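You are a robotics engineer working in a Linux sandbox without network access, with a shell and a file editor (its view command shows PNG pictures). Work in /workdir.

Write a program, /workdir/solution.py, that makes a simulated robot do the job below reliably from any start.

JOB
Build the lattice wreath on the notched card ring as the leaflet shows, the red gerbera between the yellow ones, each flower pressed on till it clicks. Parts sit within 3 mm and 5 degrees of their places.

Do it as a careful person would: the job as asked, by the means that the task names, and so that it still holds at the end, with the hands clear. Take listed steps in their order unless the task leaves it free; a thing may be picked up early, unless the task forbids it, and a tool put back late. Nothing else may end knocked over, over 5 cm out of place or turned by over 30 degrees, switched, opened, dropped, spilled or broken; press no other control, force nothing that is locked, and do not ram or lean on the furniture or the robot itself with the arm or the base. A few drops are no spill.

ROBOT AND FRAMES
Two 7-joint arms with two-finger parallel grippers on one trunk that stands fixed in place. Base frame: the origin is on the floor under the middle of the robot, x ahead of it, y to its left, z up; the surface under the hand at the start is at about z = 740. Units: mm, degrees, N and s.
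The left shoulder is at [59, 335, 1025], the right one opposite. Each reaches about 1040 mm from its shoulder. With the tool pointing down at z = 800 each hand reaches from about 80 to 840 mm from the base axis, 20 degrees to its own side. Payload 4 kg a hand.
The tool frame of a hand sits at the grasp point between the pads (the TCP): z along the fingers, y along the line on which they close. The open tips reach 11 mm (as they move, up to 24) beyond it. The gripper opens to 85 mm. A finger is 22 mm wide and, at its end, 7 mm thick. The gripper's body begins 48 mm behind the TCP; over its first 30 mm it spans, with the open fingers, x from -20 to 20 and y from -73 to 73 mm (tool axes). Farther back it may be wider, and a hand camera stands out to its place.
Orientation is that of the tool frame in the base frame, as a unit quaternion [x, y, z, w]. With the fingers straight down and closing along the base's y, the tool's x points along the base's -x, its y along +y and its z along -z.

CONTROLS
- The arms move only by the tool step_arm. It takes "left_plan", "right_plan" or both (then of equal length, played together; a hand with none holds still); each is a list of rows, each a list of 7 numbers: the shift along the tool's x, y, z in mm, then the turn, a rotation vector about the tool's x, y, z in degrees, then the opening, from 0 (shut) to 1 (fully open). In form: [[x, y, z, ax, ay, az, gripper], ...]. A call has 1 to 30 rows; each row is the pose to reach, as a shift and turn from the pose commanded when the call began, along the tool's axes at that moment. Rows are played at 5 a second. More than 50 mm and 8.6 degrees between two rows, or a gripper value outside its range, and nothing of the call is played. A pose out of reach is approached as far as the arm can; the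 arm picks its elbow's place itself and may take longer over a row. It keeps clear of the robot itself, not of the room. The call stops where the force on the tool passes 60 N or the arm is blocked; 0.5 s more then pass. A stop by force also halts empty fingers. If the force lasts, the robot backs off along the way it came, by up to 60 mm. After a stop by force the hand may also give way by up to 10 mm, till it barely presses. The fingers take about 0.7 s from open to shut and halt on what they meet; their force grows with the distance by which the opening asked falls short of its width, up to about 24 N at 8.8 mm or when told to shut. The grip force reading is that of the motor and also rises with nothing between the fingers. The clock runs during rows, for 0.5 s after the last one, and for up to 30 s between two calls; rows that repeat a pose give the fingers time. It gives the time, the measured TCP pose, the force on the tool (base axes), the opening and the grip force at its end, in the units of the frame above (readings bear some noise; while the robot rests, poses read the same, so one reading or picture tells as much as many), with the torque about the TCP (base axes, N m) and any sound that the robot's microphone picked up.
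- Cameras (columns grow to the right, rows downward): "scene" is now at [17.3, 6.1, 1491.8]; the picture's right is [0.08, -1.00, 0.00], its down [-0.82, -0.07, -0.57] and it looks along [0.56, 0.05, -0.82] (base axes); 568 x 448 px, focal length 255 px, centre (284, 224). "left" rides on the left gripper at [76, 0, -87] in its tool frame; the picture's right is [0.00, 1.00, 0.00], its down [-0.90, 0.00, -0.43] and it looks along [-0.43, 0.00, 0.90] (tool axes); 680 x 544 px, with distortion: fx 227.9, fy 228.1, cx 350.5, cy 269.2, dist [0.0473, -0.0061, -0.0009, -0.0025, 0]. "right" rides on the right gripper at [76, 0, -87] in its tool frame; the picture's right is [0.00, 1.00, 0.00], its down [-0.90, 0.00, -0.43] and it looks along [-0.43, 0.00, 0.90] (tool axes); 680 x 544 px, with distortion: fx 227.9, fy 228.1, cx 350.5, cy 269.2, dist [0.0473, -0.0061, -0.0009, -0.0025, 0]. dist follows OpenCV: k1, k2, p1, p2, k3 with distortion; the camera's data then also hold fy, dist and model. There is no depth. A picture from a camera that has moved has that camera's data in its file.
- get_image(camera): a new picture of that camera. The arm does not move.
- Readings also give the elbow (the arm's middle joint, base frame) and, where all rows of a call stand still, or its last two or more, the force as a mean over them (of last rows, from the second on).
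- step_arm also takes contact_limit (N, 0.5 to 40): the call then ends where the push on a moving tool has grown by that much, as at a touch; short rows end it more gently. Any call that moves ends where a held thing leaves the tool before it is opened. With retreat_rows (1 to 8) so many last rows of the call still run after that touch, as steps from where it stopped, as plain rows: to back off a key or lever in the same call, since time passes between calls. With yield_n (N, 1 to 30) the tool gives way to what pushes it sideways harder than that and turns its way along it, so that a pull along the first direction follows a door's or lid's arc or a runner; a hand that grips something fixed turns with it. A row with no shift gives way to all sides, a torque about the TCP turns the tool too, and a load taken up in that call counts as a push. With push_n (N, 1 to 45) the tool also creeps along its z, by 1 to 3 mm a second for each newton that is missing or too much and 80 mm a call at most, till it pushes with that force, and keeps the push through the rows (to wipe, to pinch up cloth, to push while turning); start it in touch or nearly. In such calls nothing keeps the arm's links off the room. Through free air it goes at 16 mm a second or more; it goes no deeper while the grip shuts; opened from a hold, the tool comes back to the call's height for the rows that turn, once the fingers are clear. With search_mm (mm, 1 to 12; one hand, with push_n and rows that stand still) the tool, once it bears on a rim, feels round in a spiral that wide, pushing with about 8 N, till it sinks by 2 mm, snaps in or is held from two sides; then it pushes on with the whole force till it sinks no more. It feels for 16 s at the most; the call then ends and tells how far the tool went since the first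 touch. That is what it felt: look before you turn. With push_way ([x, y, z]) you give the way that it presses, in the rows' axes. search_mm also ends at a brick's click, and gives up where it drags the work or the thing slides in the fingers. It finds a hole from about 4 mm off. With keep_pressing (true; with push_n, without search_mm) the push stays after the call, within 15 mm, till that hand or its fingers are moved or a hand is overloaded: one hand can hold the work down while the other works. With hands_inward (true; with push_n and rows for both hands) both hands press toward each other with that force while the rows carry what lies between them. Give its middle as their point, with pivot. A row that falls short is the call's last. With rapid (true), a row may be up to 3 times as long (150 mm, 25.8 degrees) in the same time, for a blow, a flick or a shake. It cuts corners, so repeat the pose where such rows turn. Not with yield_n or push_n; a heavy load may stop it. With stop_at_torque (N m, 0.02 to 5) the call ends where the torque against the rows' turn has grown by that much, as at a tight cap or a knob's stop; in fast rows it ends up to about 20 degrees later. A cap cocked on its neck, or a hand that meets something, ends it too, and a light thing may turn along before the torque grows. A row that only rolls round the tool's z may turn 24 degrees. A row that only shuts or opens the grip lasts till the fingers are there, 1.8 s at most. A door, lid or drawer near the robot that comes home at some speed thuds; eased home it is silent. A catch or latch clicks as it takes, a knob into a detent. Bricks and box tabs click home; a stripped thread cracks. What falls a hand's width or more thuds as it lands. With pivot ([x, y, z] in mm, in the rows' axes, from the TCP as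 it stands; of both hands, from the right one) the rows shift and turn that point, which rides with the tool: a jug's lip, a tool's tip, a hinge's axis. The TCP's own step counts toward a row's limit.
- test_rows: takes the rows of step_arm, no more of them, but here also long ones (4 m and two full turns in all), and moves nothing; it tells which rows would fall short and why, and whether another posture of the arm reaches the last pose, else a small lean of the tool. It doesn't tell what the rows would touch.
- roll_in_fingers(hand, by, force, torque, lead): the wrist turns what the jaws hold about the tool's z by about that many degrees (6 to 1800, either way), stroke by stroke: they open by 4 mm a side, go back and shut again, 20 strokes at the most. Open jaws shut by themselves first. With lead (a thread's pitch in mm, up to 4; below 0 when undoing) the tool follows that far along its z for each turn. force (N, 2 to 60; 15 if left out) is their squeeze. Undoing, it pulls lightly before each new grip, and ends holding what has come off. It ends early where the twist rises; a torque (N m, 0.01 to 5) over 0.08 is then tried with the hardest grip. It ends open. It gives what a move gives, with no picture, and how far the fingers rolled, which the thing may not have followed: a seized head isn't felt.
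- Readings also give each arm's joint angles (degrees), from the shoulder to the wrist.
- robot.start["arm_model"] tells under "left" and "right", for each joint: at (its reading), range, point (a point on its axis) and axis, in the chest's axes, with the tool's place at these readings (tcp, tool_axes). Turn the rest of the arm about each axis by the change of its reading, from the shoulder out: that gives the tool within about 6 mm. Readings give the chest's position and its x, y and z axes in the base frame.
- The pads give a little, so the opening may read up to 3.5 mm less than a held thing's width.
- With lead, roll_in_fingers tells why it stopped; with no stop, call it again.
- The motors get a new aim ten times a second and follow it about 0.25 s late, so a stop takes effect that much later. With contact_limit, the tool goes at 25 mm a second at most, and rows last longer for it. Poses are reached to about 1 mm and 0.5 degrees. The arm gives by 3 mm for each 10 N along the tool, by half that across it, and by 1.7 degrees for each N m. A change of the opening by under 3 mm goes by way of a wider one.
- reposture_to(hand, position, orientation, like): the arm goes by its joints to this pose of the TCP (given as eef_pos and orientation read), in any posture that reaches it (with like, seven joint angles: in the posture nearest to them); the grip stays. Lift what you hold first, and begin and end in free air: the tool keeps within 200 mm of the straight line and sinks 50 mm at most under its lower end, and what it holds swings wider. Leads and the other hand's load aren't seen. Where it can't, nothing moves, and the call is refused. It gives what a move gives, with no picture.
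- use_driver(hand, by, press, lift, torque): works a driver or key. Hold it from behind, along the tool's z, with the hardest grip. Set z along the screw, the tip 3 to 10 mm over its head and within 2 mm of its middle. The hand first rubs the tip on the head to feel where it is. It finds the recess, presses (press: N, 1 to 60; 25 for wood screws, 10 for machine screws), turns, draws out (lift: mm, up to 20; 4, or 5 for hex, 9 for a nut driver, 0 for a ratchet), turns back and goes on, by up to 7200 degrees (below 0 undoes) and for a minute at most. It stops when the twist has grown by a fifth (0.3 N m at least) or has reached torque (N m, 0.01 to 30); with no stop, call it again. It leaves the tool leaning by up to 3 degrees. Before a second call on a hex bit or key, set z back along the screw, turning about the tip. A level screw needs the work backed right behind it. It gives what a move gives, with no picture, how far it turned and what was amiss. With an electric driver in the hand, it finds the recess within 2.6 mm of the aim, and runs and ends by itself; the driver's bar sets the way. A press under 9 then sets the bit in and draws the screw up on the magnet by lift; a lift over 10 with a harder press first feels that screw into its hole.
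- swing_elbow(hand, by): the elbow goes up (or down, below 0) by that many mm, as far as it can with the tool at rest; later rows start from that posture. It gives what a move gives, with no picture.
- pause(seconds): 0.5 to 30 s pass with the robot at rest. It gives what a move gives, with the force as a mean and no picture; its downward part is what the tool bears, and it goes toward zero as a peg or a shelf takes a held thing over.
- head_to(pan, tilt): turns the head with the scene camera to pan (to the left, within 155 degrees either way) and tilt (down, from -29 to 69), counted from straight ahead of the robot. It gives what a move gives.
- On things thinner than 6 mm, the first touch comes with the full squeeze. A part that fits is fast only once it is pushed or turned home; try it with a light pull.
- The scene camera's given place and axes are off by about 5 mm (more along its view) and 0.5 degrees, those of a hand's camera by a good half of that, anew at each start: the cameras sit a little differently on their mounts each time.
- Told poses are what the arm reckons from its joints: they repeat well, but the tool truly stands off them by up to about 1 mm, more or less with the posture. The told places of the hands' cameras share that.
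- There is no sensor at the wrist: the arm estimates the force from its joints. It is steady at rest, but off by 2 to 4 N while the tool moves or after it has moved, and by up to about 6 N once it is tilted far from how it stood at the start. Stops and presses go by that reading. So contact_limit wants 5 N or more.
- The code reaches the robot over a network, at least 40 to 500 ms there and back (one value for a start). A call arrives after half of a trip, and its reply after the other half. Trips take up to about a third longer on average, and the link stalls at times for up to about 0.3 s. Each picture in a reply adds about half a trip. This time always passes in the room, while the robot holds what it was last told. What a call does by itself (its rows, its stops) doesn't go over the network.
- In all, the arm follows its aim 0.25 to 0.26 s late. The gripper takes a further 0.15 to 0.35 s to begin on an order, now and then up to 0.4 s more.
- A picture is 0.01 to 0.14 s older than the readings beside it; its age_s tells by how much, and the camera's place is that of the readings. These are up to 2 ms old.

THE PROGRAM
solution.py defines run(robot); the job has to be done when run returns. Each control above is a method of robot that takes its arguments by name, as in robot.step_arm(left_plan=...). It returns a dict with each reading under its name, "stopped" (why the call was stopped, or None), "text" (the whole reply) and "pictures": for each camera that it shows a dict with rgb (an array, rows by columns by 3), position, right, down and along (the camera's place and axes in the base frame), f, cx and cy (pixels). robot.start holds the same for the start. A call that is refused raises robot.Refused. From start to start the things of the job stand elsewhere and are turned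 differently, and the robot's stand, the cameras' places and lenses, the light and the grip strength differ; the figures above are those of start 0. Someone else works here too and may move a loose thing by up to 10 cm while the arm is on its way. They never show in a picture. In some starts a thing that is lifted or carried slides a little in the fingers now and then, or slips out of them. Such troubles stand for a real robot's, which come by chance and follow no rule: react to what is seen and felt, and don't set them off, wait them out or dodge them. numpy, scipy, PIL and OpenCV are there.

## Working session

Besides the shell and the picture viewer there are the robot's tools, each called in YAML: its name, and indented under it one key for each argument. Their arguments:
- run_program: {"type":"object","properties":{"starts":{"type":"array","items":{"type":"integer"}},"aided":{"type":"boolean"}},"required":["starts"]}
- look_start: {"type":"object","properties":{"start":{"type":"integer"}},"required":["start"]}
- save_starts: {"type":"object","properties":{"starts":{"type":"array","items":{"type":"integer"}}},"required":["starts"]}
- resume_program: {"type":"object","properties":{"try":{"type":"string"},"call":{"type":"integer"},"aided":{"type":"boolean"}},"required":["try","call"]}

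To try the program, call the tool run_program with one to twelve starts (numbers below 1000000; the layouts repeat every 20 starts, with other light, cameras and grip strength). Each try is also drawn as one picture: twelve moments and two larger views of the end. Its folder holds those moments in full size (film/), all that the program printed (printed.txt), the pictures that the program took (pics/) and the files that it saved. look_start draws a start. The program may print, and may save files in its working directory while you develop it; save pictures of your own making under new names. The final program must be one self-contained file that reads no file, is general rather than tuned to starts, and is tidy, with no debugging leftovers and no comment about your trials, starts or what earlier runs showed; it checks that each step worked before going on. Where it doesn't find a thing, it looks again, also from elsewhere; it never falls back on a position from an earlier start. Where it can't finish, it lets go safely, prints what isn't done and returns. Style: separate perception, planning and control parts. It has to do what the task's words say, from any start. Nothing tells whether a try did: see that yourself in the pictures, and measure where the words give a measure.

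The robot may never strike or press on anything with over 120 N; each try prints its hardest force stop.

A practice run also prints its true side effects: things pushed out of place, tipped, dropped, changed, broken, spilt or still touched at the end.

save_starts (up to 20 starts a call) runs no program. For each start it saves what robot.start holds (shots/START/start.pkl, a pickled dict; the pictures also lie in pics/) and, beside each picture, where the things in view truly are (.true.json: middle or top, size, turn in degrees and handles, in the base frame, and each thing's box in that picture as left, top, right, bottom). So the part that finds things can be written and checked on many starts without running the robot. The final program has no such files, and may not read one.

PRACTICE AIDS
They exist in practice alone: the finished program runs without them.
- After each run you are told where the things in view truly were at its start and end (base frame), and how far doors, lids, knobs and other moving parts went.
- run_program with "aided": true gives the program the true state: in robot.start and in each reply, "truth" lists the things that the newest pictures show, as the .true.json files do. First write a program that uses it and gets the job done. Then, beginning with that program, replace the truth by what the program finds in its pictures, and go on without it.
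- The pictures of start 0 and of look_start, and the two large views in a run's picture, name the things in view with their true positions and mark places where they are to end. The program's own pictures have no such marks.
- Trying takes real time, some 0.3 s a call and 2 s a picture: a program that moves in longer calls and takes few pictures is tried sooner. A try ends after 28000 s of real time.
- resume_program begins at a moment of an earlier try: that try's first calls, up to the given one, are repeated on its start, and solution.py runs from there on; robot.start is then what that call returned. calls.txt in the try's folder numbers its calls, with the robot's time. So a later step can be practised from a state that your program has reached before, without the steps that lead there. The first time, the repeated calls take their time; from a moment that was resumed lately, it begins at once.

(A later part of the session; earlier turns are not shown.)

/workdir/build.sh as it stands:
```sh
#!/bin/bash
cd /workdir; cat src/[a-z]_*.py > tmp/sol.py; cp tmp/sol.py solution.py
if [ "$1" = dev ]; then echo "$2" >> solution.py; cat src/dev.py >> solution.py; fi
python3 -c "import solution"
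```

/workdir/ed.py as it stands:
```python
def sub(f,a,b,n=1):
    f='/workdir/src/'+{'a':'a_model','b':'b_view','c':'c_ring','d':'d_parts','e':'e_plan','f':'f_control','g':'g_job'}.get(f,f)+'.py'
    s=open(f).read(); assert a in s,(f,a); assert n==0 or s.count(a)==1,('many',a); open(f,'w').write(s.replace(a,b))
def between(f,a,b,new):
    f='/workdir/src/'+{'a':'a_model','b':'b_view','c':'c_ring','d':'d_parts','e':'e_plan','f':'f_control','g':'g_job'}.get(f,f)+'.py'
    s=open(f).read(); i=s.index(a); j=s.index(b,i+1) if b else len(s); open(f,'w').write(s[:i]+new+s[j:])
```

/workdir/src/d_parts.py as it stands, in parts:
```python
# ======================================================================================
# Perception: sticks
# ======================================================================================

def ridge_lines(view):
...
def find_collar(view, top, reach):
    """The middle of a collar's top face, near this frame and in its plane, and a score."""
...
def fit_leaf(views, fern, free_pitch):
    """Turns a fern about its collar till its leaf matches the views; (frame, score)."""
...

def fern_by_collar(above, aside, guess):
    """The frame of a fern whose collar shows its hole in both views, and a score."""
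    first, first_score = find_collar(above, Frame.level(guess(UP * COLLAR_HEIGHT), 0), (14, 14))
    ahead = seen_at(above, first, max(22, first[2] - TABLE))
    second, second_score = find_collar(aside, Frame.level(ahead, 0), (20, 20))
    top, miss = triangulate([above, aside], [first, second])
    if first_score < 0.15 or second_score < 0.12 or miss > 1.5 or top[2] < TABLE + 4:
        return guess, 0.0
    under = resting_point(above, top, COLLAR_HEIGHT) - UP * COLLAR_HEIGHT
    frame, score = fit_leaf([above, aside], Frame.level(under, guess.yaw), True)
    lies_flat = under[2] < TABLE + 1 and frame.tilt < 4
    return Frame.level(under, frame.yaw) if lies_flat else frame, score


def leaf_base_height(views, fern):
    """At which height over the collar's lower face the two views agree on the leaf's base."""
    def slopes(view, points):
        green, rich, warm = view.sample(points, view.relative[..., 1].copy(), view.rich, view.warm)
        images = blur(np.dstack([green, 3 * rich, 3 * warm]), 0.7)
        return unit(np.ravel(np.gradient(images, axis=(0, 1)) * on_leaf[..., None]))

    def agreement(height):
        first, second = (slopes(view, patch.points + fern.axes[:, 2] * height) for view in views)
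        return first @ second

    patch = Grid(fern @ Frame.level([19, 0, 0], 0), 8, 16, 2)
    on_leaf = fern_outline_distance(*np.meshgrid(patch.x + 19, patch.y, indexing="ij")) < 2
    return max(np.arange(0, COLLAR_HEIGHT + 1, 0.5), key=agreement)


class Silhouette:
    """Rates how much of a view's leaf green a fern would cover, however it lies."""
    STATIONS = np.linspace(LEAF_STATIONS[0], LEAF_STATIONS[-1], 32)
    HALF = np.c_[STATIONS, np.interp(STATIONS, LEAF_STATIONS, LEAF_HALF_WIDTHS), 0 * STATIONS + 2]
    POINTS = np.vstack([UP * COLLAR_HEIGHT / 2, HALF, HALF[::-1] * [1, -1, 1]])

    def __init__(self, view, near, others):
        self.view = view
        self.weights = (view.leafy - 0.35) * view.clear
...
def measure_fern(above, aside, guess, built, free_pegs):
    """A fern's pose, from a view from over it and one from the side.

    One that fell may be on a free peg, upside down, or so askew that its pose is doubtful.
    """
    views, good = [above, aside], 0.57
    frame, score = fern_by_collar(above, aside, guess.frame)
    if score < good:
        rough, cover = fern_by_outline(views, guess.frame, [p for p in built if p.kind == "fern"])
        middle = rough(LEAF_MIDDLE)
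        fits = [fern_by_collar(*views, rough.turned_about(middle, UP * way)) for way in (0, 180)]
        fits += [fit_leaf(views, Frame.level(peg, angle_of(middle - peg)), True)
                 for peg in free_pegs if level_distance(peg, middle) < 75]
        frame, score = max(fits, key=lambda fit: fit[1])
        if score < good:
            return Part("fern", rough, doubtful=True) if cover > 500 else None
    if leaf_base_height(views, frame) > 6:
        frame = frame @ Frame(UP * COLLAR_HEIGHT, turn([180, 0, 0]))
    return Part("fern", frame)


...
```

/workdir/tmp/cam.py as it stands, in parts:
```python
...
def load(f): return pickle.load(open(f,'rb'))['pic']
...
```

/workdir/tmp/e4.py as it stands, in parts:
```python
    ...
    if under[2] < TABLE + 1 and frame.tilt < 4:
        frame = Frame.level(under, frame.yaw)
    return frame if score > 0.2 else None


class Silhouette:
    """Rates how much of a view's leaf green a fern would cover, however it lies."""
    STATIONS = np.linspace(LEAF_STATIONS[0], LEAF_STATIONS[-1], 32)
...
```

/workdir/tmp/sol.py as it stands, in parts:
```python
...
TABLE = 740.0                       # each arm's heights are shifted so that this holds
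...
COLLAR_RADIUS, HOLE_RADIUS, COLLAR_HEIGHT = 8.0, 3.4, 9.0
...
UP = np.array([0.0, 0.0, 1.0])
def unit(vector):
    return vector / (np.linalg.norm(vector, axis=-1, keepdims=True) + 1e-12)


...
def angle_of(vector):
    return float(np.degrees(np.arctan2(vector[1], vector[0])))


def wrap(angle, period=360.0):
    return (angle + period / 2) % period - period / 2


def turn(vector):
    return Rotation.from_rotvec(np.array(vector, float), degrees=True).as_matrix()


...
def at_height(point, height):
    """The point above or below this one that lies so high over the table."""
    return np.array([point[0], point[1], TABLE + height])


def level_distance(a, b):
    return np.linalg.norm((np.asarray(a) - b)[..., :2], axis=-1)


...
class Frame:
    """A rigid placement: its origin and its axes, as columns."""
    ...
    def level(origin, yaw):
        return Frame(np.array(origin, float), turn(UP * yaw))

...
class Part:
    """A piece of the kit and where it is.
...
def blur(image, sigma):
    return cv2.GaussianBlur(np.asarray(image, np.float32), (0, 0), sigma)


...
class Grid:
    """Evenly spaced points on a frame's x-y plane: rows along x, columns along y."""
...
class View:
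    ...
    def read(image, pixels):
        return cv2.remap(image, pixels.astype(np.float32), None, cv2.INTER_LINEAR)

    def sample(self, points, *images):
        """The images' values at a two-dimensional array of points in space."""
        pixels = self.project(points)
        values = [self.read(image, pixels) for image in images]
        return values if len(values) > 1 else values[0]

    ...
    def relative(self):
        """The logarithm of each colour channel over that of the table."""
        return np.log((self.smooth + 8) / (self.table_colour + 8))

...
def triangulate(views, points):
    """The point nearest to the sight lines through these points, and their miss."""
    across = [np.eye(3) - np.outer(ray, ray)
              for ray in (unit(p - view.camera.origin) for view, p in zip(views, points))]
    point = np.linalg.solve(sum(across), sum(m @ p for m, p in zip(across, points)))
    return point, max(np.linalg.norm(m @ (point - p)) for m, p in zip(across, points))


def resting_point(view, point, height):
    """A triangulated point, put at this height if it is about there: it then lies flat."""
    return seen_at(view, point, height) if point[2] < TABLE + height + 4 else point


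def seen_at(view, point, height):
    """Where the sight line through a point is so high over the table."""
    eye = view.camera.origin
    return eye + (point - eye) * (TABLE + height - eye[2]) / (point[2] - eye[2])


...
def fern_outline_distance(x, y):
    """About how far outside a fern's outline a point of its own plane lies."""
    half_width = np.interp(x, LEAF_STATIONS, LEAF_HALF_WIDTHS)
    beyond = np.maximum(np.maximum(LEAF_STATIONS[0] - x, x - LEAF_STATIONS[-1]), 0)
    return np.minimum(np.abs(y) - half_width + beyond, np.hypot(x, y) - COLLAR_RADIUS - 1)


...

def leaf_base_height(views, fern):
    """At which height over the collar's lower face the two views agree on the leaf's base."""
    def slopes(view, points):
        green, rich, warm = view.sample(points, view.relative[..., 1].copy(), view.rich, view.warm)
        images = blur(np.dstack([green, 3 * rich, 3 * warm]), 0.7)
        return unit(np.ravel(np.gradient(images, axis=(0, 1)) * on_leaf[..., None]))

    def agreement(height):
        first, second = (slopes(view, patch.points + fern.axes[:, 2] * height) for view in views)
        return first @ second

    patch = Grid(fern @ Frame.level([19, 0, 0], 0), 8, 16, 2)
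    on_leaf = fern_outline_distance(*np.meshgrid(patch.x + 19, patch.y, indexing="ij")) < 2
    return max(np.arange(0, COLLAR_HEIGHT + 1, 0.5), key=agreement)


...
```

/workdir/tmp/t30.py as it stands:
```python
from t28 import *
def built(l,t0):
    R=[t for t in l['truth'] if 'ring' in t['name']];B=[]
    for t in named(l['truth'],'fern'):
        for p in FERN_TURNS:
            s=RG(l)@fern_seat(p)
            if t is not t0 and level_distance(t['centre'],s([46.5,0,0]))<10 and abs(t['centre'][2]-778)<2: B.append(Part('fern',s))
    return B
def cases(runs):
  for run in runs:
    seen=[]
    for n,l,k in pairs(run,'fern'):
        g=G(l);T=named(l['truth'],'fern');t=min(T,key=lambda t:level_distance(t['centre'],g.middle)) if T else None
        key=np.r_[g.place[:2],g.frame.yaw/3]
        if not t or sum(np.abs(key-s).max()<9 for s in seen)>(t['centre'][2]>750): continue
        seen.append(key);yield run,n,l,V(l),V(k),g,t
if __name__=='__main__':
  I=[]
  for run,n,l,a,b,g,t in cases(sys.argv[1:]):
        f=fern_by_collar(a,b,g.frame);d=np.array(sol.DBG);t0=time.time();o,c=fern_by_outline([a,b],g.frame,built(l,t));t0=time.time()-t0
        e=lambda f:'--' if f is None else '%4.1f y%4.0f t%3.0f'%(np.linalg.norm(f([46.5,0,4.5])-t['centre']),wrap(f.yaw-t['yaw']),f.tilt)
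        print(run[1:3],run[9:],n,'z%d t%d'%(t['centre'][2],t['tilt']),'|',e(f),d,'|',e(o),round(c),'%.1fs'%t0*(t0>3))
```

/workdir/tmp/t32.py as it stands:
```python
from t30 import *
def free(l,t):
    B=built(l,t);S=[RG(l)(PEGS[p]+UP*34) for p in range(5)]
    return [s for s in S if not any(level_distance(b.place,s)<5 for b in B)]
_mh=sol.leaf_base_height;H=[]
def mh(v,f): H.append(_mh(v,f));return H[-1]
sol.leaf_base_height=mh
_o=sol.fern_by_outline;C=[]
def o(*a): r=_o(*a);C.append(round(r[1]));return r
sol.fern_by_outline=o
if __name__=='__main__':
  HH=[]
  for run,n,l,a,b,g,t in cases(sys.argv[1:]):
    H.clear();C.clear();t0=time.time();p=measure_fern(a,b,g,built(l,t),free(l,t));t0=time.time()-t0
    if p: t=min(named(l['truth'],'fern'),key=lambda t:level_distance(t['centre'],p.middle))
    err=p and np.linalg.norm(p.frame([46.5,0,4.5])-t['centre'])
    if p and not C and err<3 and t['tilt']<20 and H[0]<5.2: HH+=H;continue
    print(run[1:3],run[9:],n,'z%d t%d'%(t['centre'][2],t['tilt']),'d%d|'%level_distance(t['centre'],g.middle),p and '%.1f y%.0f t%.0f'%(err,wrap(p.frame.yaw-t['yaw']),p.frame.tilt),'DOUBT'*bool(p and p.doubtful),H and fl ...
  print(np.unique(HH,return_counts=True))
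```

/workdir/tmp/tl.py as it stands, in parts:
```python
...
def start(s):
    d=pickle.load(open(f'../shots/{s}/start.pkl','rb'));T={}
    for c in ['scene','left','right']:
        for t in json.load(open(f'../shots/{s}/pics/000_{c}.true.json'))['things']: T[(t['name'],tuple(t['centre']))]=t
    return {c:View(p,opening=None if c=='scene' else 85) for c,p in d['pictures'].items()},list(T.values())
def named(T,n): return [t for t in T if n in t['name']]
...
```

View /workdir/tmp/o.png

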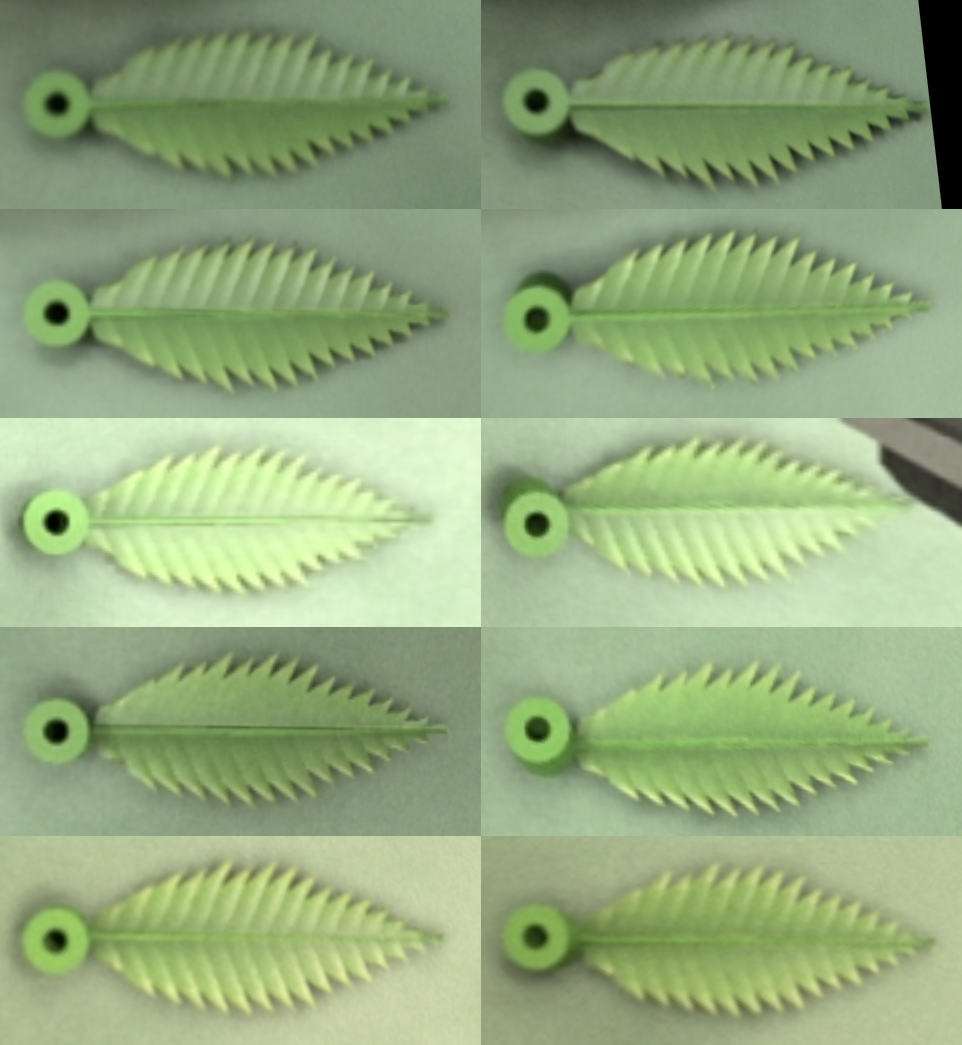

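```bash
J=/tmp/bash_jobs.1000/435089424f28; cat $J/stdout $J/stderr; free -m; ps aux --sort=-rss | head -4 | cut -c1-160; kill -- -$(cat $J/pid)
```

```text
014_start30 293 [659.0, -419.0, 744.0] -173.0 0 [109.0, 40.0, 9.0]
013_start13 491 [490.0, 57.0, 778.0] 174.0 0 [109.0, 40.0, 9.0]
015_start38 499 [483.0, 117.0, 778.0] 11.0 0 [109.0, 40.0, 9.0]
bash: line 218:  7358 Killed                     python3 t35.py
               total        used        free      shared  buff/cache   available
Mem:            3984         369        3493          13         354        3615
Swap:              0           0           0
USER       PID %CPU %MEM    VSZ   RSS TTY      STAT START   TIME COMMAND
root         1  0.5  0.3  66868 14584 ?        S<Ll 14:04   2:06 /process_api --firecracker-init --addr 0.0.0.0:2024 --max-ws-buffer-size 32768 --block-local-co
agent     7487  0.0  0.1   7112  4236 ?        R    20:46   0:00 ps aux --sort=-rssbash: kill: (-7347) - No such process
```

```bash
cd /workdir/tmp; export OMP_NUM_THREADS=1
cat > t35.py <<'E'
from tl import *
D=pickle.load(open('fa.pkl','rb'))+pickle.load(open('fb.pkl','rb'))
H=[]
while D:
    run,n,a,b,f,t=D.pop()
    h=leaf_base_height([a,b],f)
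    if t['tilt']>90 or h>5: print(run,n,t['centre'],t['tilt'],h)
    else: H.append(h)
print(np.unique(H,return_counts=True))
E
timeout 300 python3 t35.py
```

```text
014_start27 322 [614.0, -486.0, 744.0] 0 5.5
014_start27 266 [653.0, -311.0, 744.0] 0 5.5
015_start38 398 [688.0, -52.0, 742.0] 177 8.5
015_start37 287 [648.0, -49.0, 744.0] 0 5.5
015_start33 260 [712.0, 99.0, 742.0] 177 8.0
(array([1.5, 2. , 2.5, 3. , 3.5, 4. , 4.5]), array([ 3,  9, 20, 54, 50, 36, 11]))
```

View /workdir/tmp/o.png

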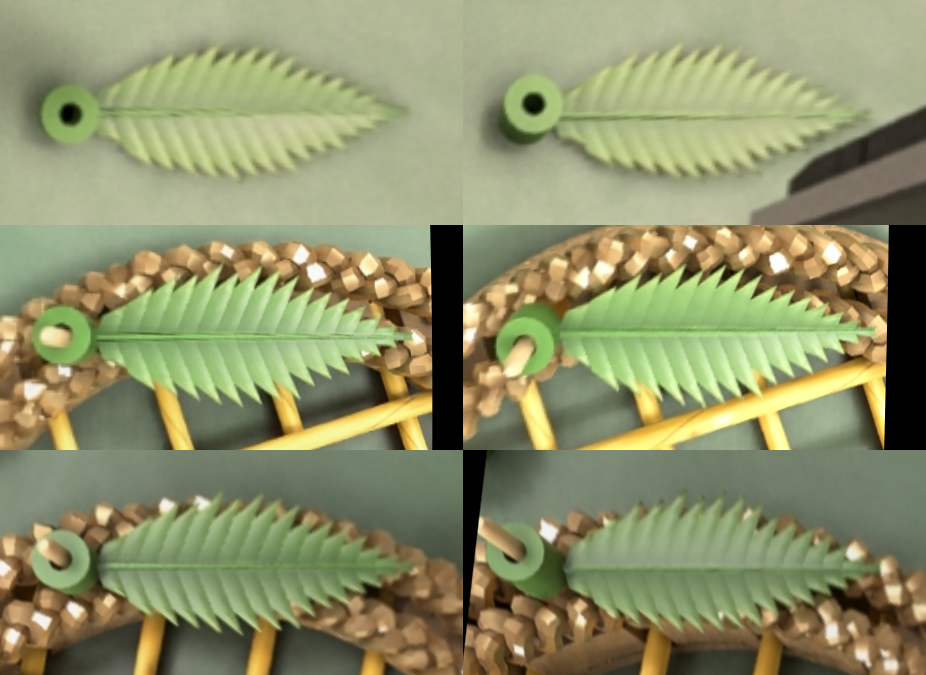

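```bash
cd /workdir; cat > /tmp/e1.py <<'E'
import sys; sys.path.insert(0,'/workdir')
from ed import *
s=open('/workdir/src/d_parts.py').read()
a=s.index('def fern_by_collar'); m=s.index('def leaf_base_height'); b=s.index('class Silhouette')
s=s[:a]+s[m:b]+'''def fern_by_collar(above, aside, guess):
    """The frame of a fern whose collar shows its hole in both views, and a score."""
    views = [above, aside]
    first, first_score = find_collar(above, Frame.level(guess(UP * COLLAR_HEIGHT), 0), (14, 14))
    ahead = seen_at(above, first, max(22, first[2] - TABLE))
    second, second_score = find_collar(aside, Frame.level(ahead, 0), (20, 20))
    top, miss = triangulate(views, [first, second])
    if first_score < 0.15 or second_score < 0.12 or miss > 1.5 or top[2] < TABLE + 4:
        return guess, 0.0
    frame, score = fit_leaf(views, Frame.level(top - UP * COLLAR_HEIGHT, guess.yaw), True)
    upside_down = leaf_base_height(views, frame) > 6
    under = resting_point(above, top, COLLAR_HEIGHT) - UP * COLLAR_HEIGHT
    if under[2] < TABLE + 1 and frame.tilt < 4:
        frame, score = Frame.level(under, frame.yaw), 2 * score
    if upside_down:
        frame = frame @ Frame(UP * COLLAR_HEIGHT, turn([180, 0, 0]))
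    return frame, score


'''+s[b:]
a=s.index('        if score < good:\n            return Part("fern", rough'); b=s.index('\n\n# ======================================================================================\n# Perception: flowers')
s=s[:a]+'''        if score < good and cover > 500:
            return Part("fern", rough, doubtful=True)
    return Part("fern", frame) if score > 0.25 else None
'''+s[b:]
open('/workdir/src/d_parts.py','w').write(s)
E
python3 /tmp/e1.py; ./build.sh; cd tmp; export OMP_NUM_THREADS=1; rm fa.pkl fb.pkl
sed -i 's/H\[0\]<5.2:/H[0]<4.7:/' t32.py
R=$(cd ../runs; ls -d 015_start*); R2=$(cd ../runs; ls -d 014_start* 013_start*); (timeout 500 python3 t32.py $R > o1.txt 2>&1 &  timeout 500 python3 t32.py $R2 > o2.txt 2>&1; wait); cat o1.txt o2.txt
```

```text
15 32 335 z759 t90 d6| None  2.0 [97] 
15 32 347 z759 t90 d6| None  0.0 [84] 
15 33 260 z742 t177 d6| 3.5 y-1 t0  5.0 [] 
15 34 367 z766 t26 d16| 4.1 y0 t28 DOUBT 7.5 [1373] 
15 34 374 z766 t26 d19| 2.6 y0 t24 DOUBT 9.5 [1283] 
15 34 383 z766 t26 d14| 4.1 y1 t25 DOUBT [] [1366] 
15 36 307 z778 t0 d12| 0.7 y1 t2  9.0 [1939] 
15 36 338 z763 t0 d17| 1.2 y-0 t0  3.0 [1635] 
15 36 485 z778 t0 d47| 0.8 y0 t0  5.0 [1487] 
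15 38 344 z778 t0 d5| 1.4 y-0 t0  [] [1958] 
15 38 350 z778 t0 d5| 1.2 y-0 t0  [] [1985] 
15 38 362 z778 t0 d7| 1.8 y-1 t1  9.5 [1862] 
15 38 368 z778 t0 d12| 1.2 y-0 t0  0.0 [1678] 
15 38 398 z742 t177 d5| 3.0 y-0 t0  5.0 [] 
15 38 478 z778 t0 d3| 3.1 y2 t2  9.0 [2182] 
15 38 499 z778 t0 d10| 4.8 y-2 t3  8.5 [3169] 
15 38 554 z766 t133 d6| 6.7 y-2 t48 DOUBT [] [585] 
15 38 560 z766 t133 d10| 6.4 y-2 t44 DOUBT 0.0 [1376] 
15 38 605 z778 t0 d18| 2.9 y2 t0  [] [1715] 
15 38 611 z778 t0 d16| 2.8 y3 t0  0.0 [1641] 
15 38 702 z748 t4 d3| 4.3 y-0 t0  2.5 [] 
15 39 275 z778 t0 d3| 0.7 y1 t0  9.5 [1340] 
15 39 283 z778 t0 d12| 1.8 y-0 t2  0.0 [1166] 
15 39 289 z778 t0 d5| 0.6 y0 t0  [] [1552] 
15 39 301 z778 t0 d12| 0.6 y-0 t0  0.0 [1629] 
(array([0.5, 1. , 1.5, 2. , 2.5, 3. , 3.5, 4. ]), array([ 2,  1, 14, 37, 26,  8,  2,  2]))
13 13 491 z778 t0 d12| 3.1 y0 t4 DOUBT [] [1794] 
13 13 499 z778 t0 d6| 2.3 y0 t2 DOUBT [] [1931] 
(array([1. , 1.5, 2. , 2.5, 3. ]), array([ 1, 12, 47, 26,  8]))
```

```bash
cd /workdir; cat > /tmp/e1.py <<'E'
import sys; sys.path.insert(0,'/workdir')
from ed import *
s=open('/workdir/src/d_parts.py').read()
a=s.index('    upside_down = leaf_base_height'); b=s.index('class Silhouette')
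s=s[:a]+'''    under = resting_point(above, top, COLLAR_HEIGHT) - UP * COLLAR_HEIGHT
    if under[2] > TABLE + 1 or frame.tilt > 5:
        return frame, score
    if leaf_base_height(views, Frame.level(frame.origin, frame.yaw)) > 4.2:
        return Frame(under + UP * COLLAR_HEIGHT, frame.axes @ turn([180, 0, 0])), 2 * score
    return Frame.level(under, frame.yaw), 2 * score


'''+s[b:]
s=s.replace('''    """The frame of a fern whose collar shows its hole in both views, and a score."""
''','''    """The frame of a fern whose collar shows its hole in both views, and a score.

    The score counts twice for a fern that turns out to lie flat on the table, either way up.
    """
''')
open('/workdir/src/d_parts.py','w').write(s)
E
python3 /tmp/e1.py; ./build.sh; cd tmp; export OMP_NUM_THREADS=1
sed -i 's/and H\[0\]<4.7:/and max(H+[0])<3.7:/' t32.py
R=$(cd ../runs; ls -d 015_start*); R2=$(cd ../runs; ls -d 014_start* 013_start*); (timeout 500 python3 t32.py $R > o1.txt 2>&1 &  timeout 500 python3 t32.py $R2 > o2.txt 2>&1; wait); cat o1.txt o2.txt | grep -v "z778\|DOUBT"
```

```text
15 32 335 z759 t90 d6| None  [] [97] 
15 32 347 z759 t90 d6| None  [] [84] 
15 33 260 z742 t177 d6| 4.5 y-1 t178  6.0 [] 
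15 36 338 z763 t0 d17| 1.2 y-0 t0  [] [1635] 
15 37 287 z744 t0 d3| 1.8 y0 t0  4.0 [] 
15 38 398 z742 t177 d5| 3.0 y-0 t180  5.0 [] 
15 38 702 z748 t4 d3| 4.3 y-0 t0  3.5 [] 
(array([0.5, 1. , 1.5, 2. , 2.5, 3. ]), array([ 1,  3, 17, 34, 14,  2]))
(array([1. , 1.5, 2. , 2.5, 3. ]), array([ 2, 17, 52, 16,  1]))
```

```bash
cd /workdir/tmp; export OMP_NUM_THREADS=1
cat > t36.py <<'E'
from t30 import *
def lh(views, fern, st, hx=8):
    def slopes(view, points):
        green, rich, warm = view.sample(points, view.relative[..., 1].copy(), view.rich, view.warm)
        images = blur(np.dstack([green, 3 * rich, 3 * warm]), 0.7)
        return unit(np.ravel(np.gradient(images, axis=(0, 1)) * on_leaf[..., None]))
    def agreement(height):
        first, second = (slopes(view, patch.points + fern.axes[:, 2] * height) for view in views)
        return first @ second
    patch = Grid(fern @ Frame.level([st, 0, 0], 0), hx, 18, 2)
    on_leaf = fern_outline_distance(*np.meshgrid(patch.x + st, patch.y, indexing="ij")) < 2
    return max(np.arange(0, 11, 0.25), key=agreement)
R=[]
for run,n,l,a,b,g,t in cases(sys.argv[1:]):
    f,s=fern_by_collar(a,b,g.frame)
    if s<0.57: continue
    t=min(named(l['truth'],'fern'),key=lambda t:level_distance(t['centre'],f([46,0,0])))
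    if t['centre'][2]>750: continue
    f=Frame.level(at_height(f.origin,0),f.yaw)
    h=[lh([a,b],f,st,hx) for st,hx in ((19,8),(50,10),(82,12))]
    if t['tilt']>0 or h[0]>4.6 or h[0]-h[2]>1.2: print(run[1:3],run[9:],n,t['centre'][2],t['tilt'],np.array(h),'base %.0f'%wrap(angle_of(a.camera.origin-b.camera.origin)-f.yaw,180))
    else: R.append(h+[h[0]-h[2]])
print(np.percentile(R,[0,10,50,90,100],axis=0).T)
E
R=$(cd ../runs; ls -d 015_start*); R2=$(cd ../runs; ls -d 014_start* 013_start*); (timeout 500 python3 t36.py $R > o1.txt 2>&1 &  timeout 500 python3 t36.py $R2 > o2.txt 2>&1; wait); cat o1.txt o2.txt
```

```text
15 33 260 742.0 177 [8.   5.25 4.5 ] base 90
15 34 159 749.0 8 [10.25  7.75  2.75] base 87
15 37 274 746.0 1 [4.   5.5  5.25] base 88
15 37 287 744.0 0 [5.5 5.  4. ] base -3
15 38 398 742.0 177 [8.5 6.5 5.5] base 88
15 38 702 748.0 4 [4.75 7.75 9.  ] base 88
15 39 471 745.0 7 [4.   5.75 3.75] base 89
15 40 181 749.0 7 [10.75  8.    3.75] base 85
15 42 266 744.0 0 [4.5  4.25 3.  ] base 3
15 43 181 748.0 6 [9.25 7.75 3.5 ] base -87
[[ 1.75  2.67  3.38  4.25  4.5 ]
 [ 2.25  3.25  4.    4.75  5.  ]
 [ 1.75  2.42  3.25  3.75  4.  ]
 [-0.5  -0.25  0.25  0.5   1.  ]]
14 20 179 749.0 7 [10.75  7.5   3.75] base -90
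14 23 209 748.0 6 [9.   7.25 3.25] base -87
14 24 296 745.0 1 [3.25 3.75 3.  ] base 90
14 27 266 744.0 0 [5.5  5.75 4.75] base -89
14 27 322 744.0 0 [5.5 6.  5. ] base 88
[[ 1.75  2.75  3.5   4.    4.5 ]
 [ 2.25  3.25  3.75  4.65  5.  ]
 [ 1.5   2.5   3.    3.75  4.25]
 [-0.75  0.    0.25  0.75  0.75]]
```

```bash
cd /workdir; cat > /tmp/e1.py <<'E'
import sys; sys.path.insert(0,'/workdir')
from ed import *
sub('d','''def leaf_base_height(views, fern):
    """At which height over the collar's lower face the two views agree on the leaf's base."""''','''def leaf_height(views, fern, station):
    """At which height over a fern's frame the two views agree on this part of its leaf."""''')
sub('d','''    patch = Grid(fern @ Frame.level([19, 0, 0], 0), 8, 16, 2)
    on_leaf = fern_outline_distance(*np.meshgrid(patch.x + 19, patch.y, indexing="ij")) < 2
    return max(np.arange(0, COLLAR_HEIGHT + 1, 0.5), key=agreement)''','''    patch = Grid(fern @ Frame.level([station, 0, 0], 0), 8, 16, 2)
    on_leaf = fern_outline_distance(*np.meshgrid(patch.x + station, patch.y, indexing="ij")) < 2
    return max(np.arange(0, COLLAR_HEIGHT + 2, 0.25), key=agreement)''')
sub('d','''    if leaf_base_height(views, Frame.level(frame.origin, frame.yaw)) > 4.2:
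        return Frame(under + UP * COLLAR_HEIGHT, frame.axes @ turn([180, 0, 0])), 2 * score
    return Frame.level(under, frame.yaw), 2 * score
''','''    frame = Frame.level(under, frame.yaw)
    base, tip = (leaf_height(views, frame, station) for station in (19, 82))
    if base + (base - tip) > COLLAR_HEIGHT:     # the leaf slopes down from the collar's top
        frame = frame @ Frame(UP * COLLAR_HEIGHT, turn([180, 0, 0]))
    return frame, 2 * score
''')
E
python3 /tmp/e1.py; ./build.sh; cd tmp; export OMP_NUM_THREADS=1
sed -i 's/leaf_base_height/leaf_height/g; s/def mh(v,f): H.append(_mh(v,f))/def mh(*a): H.append(_mh(*a))/; s/and max(H+\[0\])<3.7:/and p.frame.tilt<20:/; s/HH+=H;/HH+=[round(2*H[0]-H[1])] if H else [];/' t32.py
R=$(cd ../runs; ls -d 015_start*); R2=$(cd ../runs; ls -d 014_start* 013_start*); (timeout 500 python3 t32.py $R > o1.txt 2>&1 &  timeout 500 python3 t32.py $R2 > o2.txt 2>&1; wait); cat o1.txt o2.txt | grep -v "z778\|DOUBT"
python3 - <<'E'
import pickle
d=pickle.load(open('../shots/0/start.pkl','rb'))
for j in d['arm_model']['left']['joints'] if 'joints' in d['arm_model']['left'] else d['arm_model']['left'].items(): print(j)
print({k:v for k,v in d['arm_model']['left'].items() if k!='joints'})
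E
```

```text
15 32 335 z759 t90 d6| None  [] [97] 
15 32 347 z759 t90 d6| None  [] [84] 
15 33 260 z742 t177 d6| 3.5 y-1 t180  8.0 [] 
15 36 338 z763 t0 d17| 1.2 y-0 t0  [] [1635] 
15 38 398 z742 t177 d5| 3.0 y-0 t180  8.5 [] 
15 38 702 z748 t4 d3| 4.3 y-0 t0  4.75 [] 
(array([1, 2, 3, 4, 5, 6, 7]), array([ 1,  6, 18, 39,  6,  1,  1]))
(array([2, 3, 4, 5, 6, 7]), array([ 4, 29, 45,  6,  3,  1]))
('at', [-13.98, 18.75, -33.41, 82.72, 10.46, 81.55, 160.42])
('range', [[-175.0, 175.0], [-126.0, 126.0], [-175.0, 175.0], [2.0, 145.0], [-175.0, 175.0], [-117.0, 117.0], [-175.0, 175.0]])
('point', [[60.0, 330.0, -128.4], [58.7, 335.2, 0.0], [122.8, 357.7, 199.2], [186.4, 368.1, 399.6], [378.8, 293.2, 370.3], [477.5, 258.0, 354.8], [477.8, 258.2, 187.3]])
('axis', [[0.0, 0.0, -1.0], [-0.2416, 0.9704, 0.0], [0.3118, 0.0776, 0.947], [0.3043, 0.936, -0.177], [0.9323, -0.3308, -0.146], [0.3347, 0.9423, 0.0027], [0.0018, 0.0022, -1.0]])
('slides', [False, False, False, False, False, False, False])
('tcp', [478.0, 258.5, 45.3])
('tool_axes', [[-1.0, -0.0004, -0.0018], [-0.0004, 1.0, 0.0022], [0.0018, 0.0022, -1.0]])
{'at': [-13.98, 18.75, -33.41, 82.72, 10.46, 81.55, 160.42], 'range': [[-175.0, 175.0], [-126.0, 126.0], [-175.0, 175.0], [2.0, 145.0], [-175.0, 175.0], [-117.0, 117.0], [-175.0, 175.0]], 'point': [[60.0, 330.0, -128.4], [58.7, 335.2, 0.0], [122.8, 357.7, 199.2], [186.4, 368.1, 399.6], [378.8, 293.2, 370.3], [477.5, 258.0, 354.8], [477.8, 258.2, 187.3]], 'axis': [[0.0, 0.0, -1.0], [-0.2416, 0.9704, 0.0], [0.3118, 0.0776, 0.947], [0.3043, 0.936, -0.177], [0.9323, -0.3308, -0.146], [0.3347, 0.9423, 0.0027], [0.0018, 0.0022, -1.0]], 'slides': [False, False, False, False, False, False, False], 'tcp': [478.0, 258.5, 45.3], 'tool_axes': [[-1.0, -0.0004, -0.0018], [-0.0004, 1.0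, 0.0022], [0.0018, 0.0022, -1.0]]}
```

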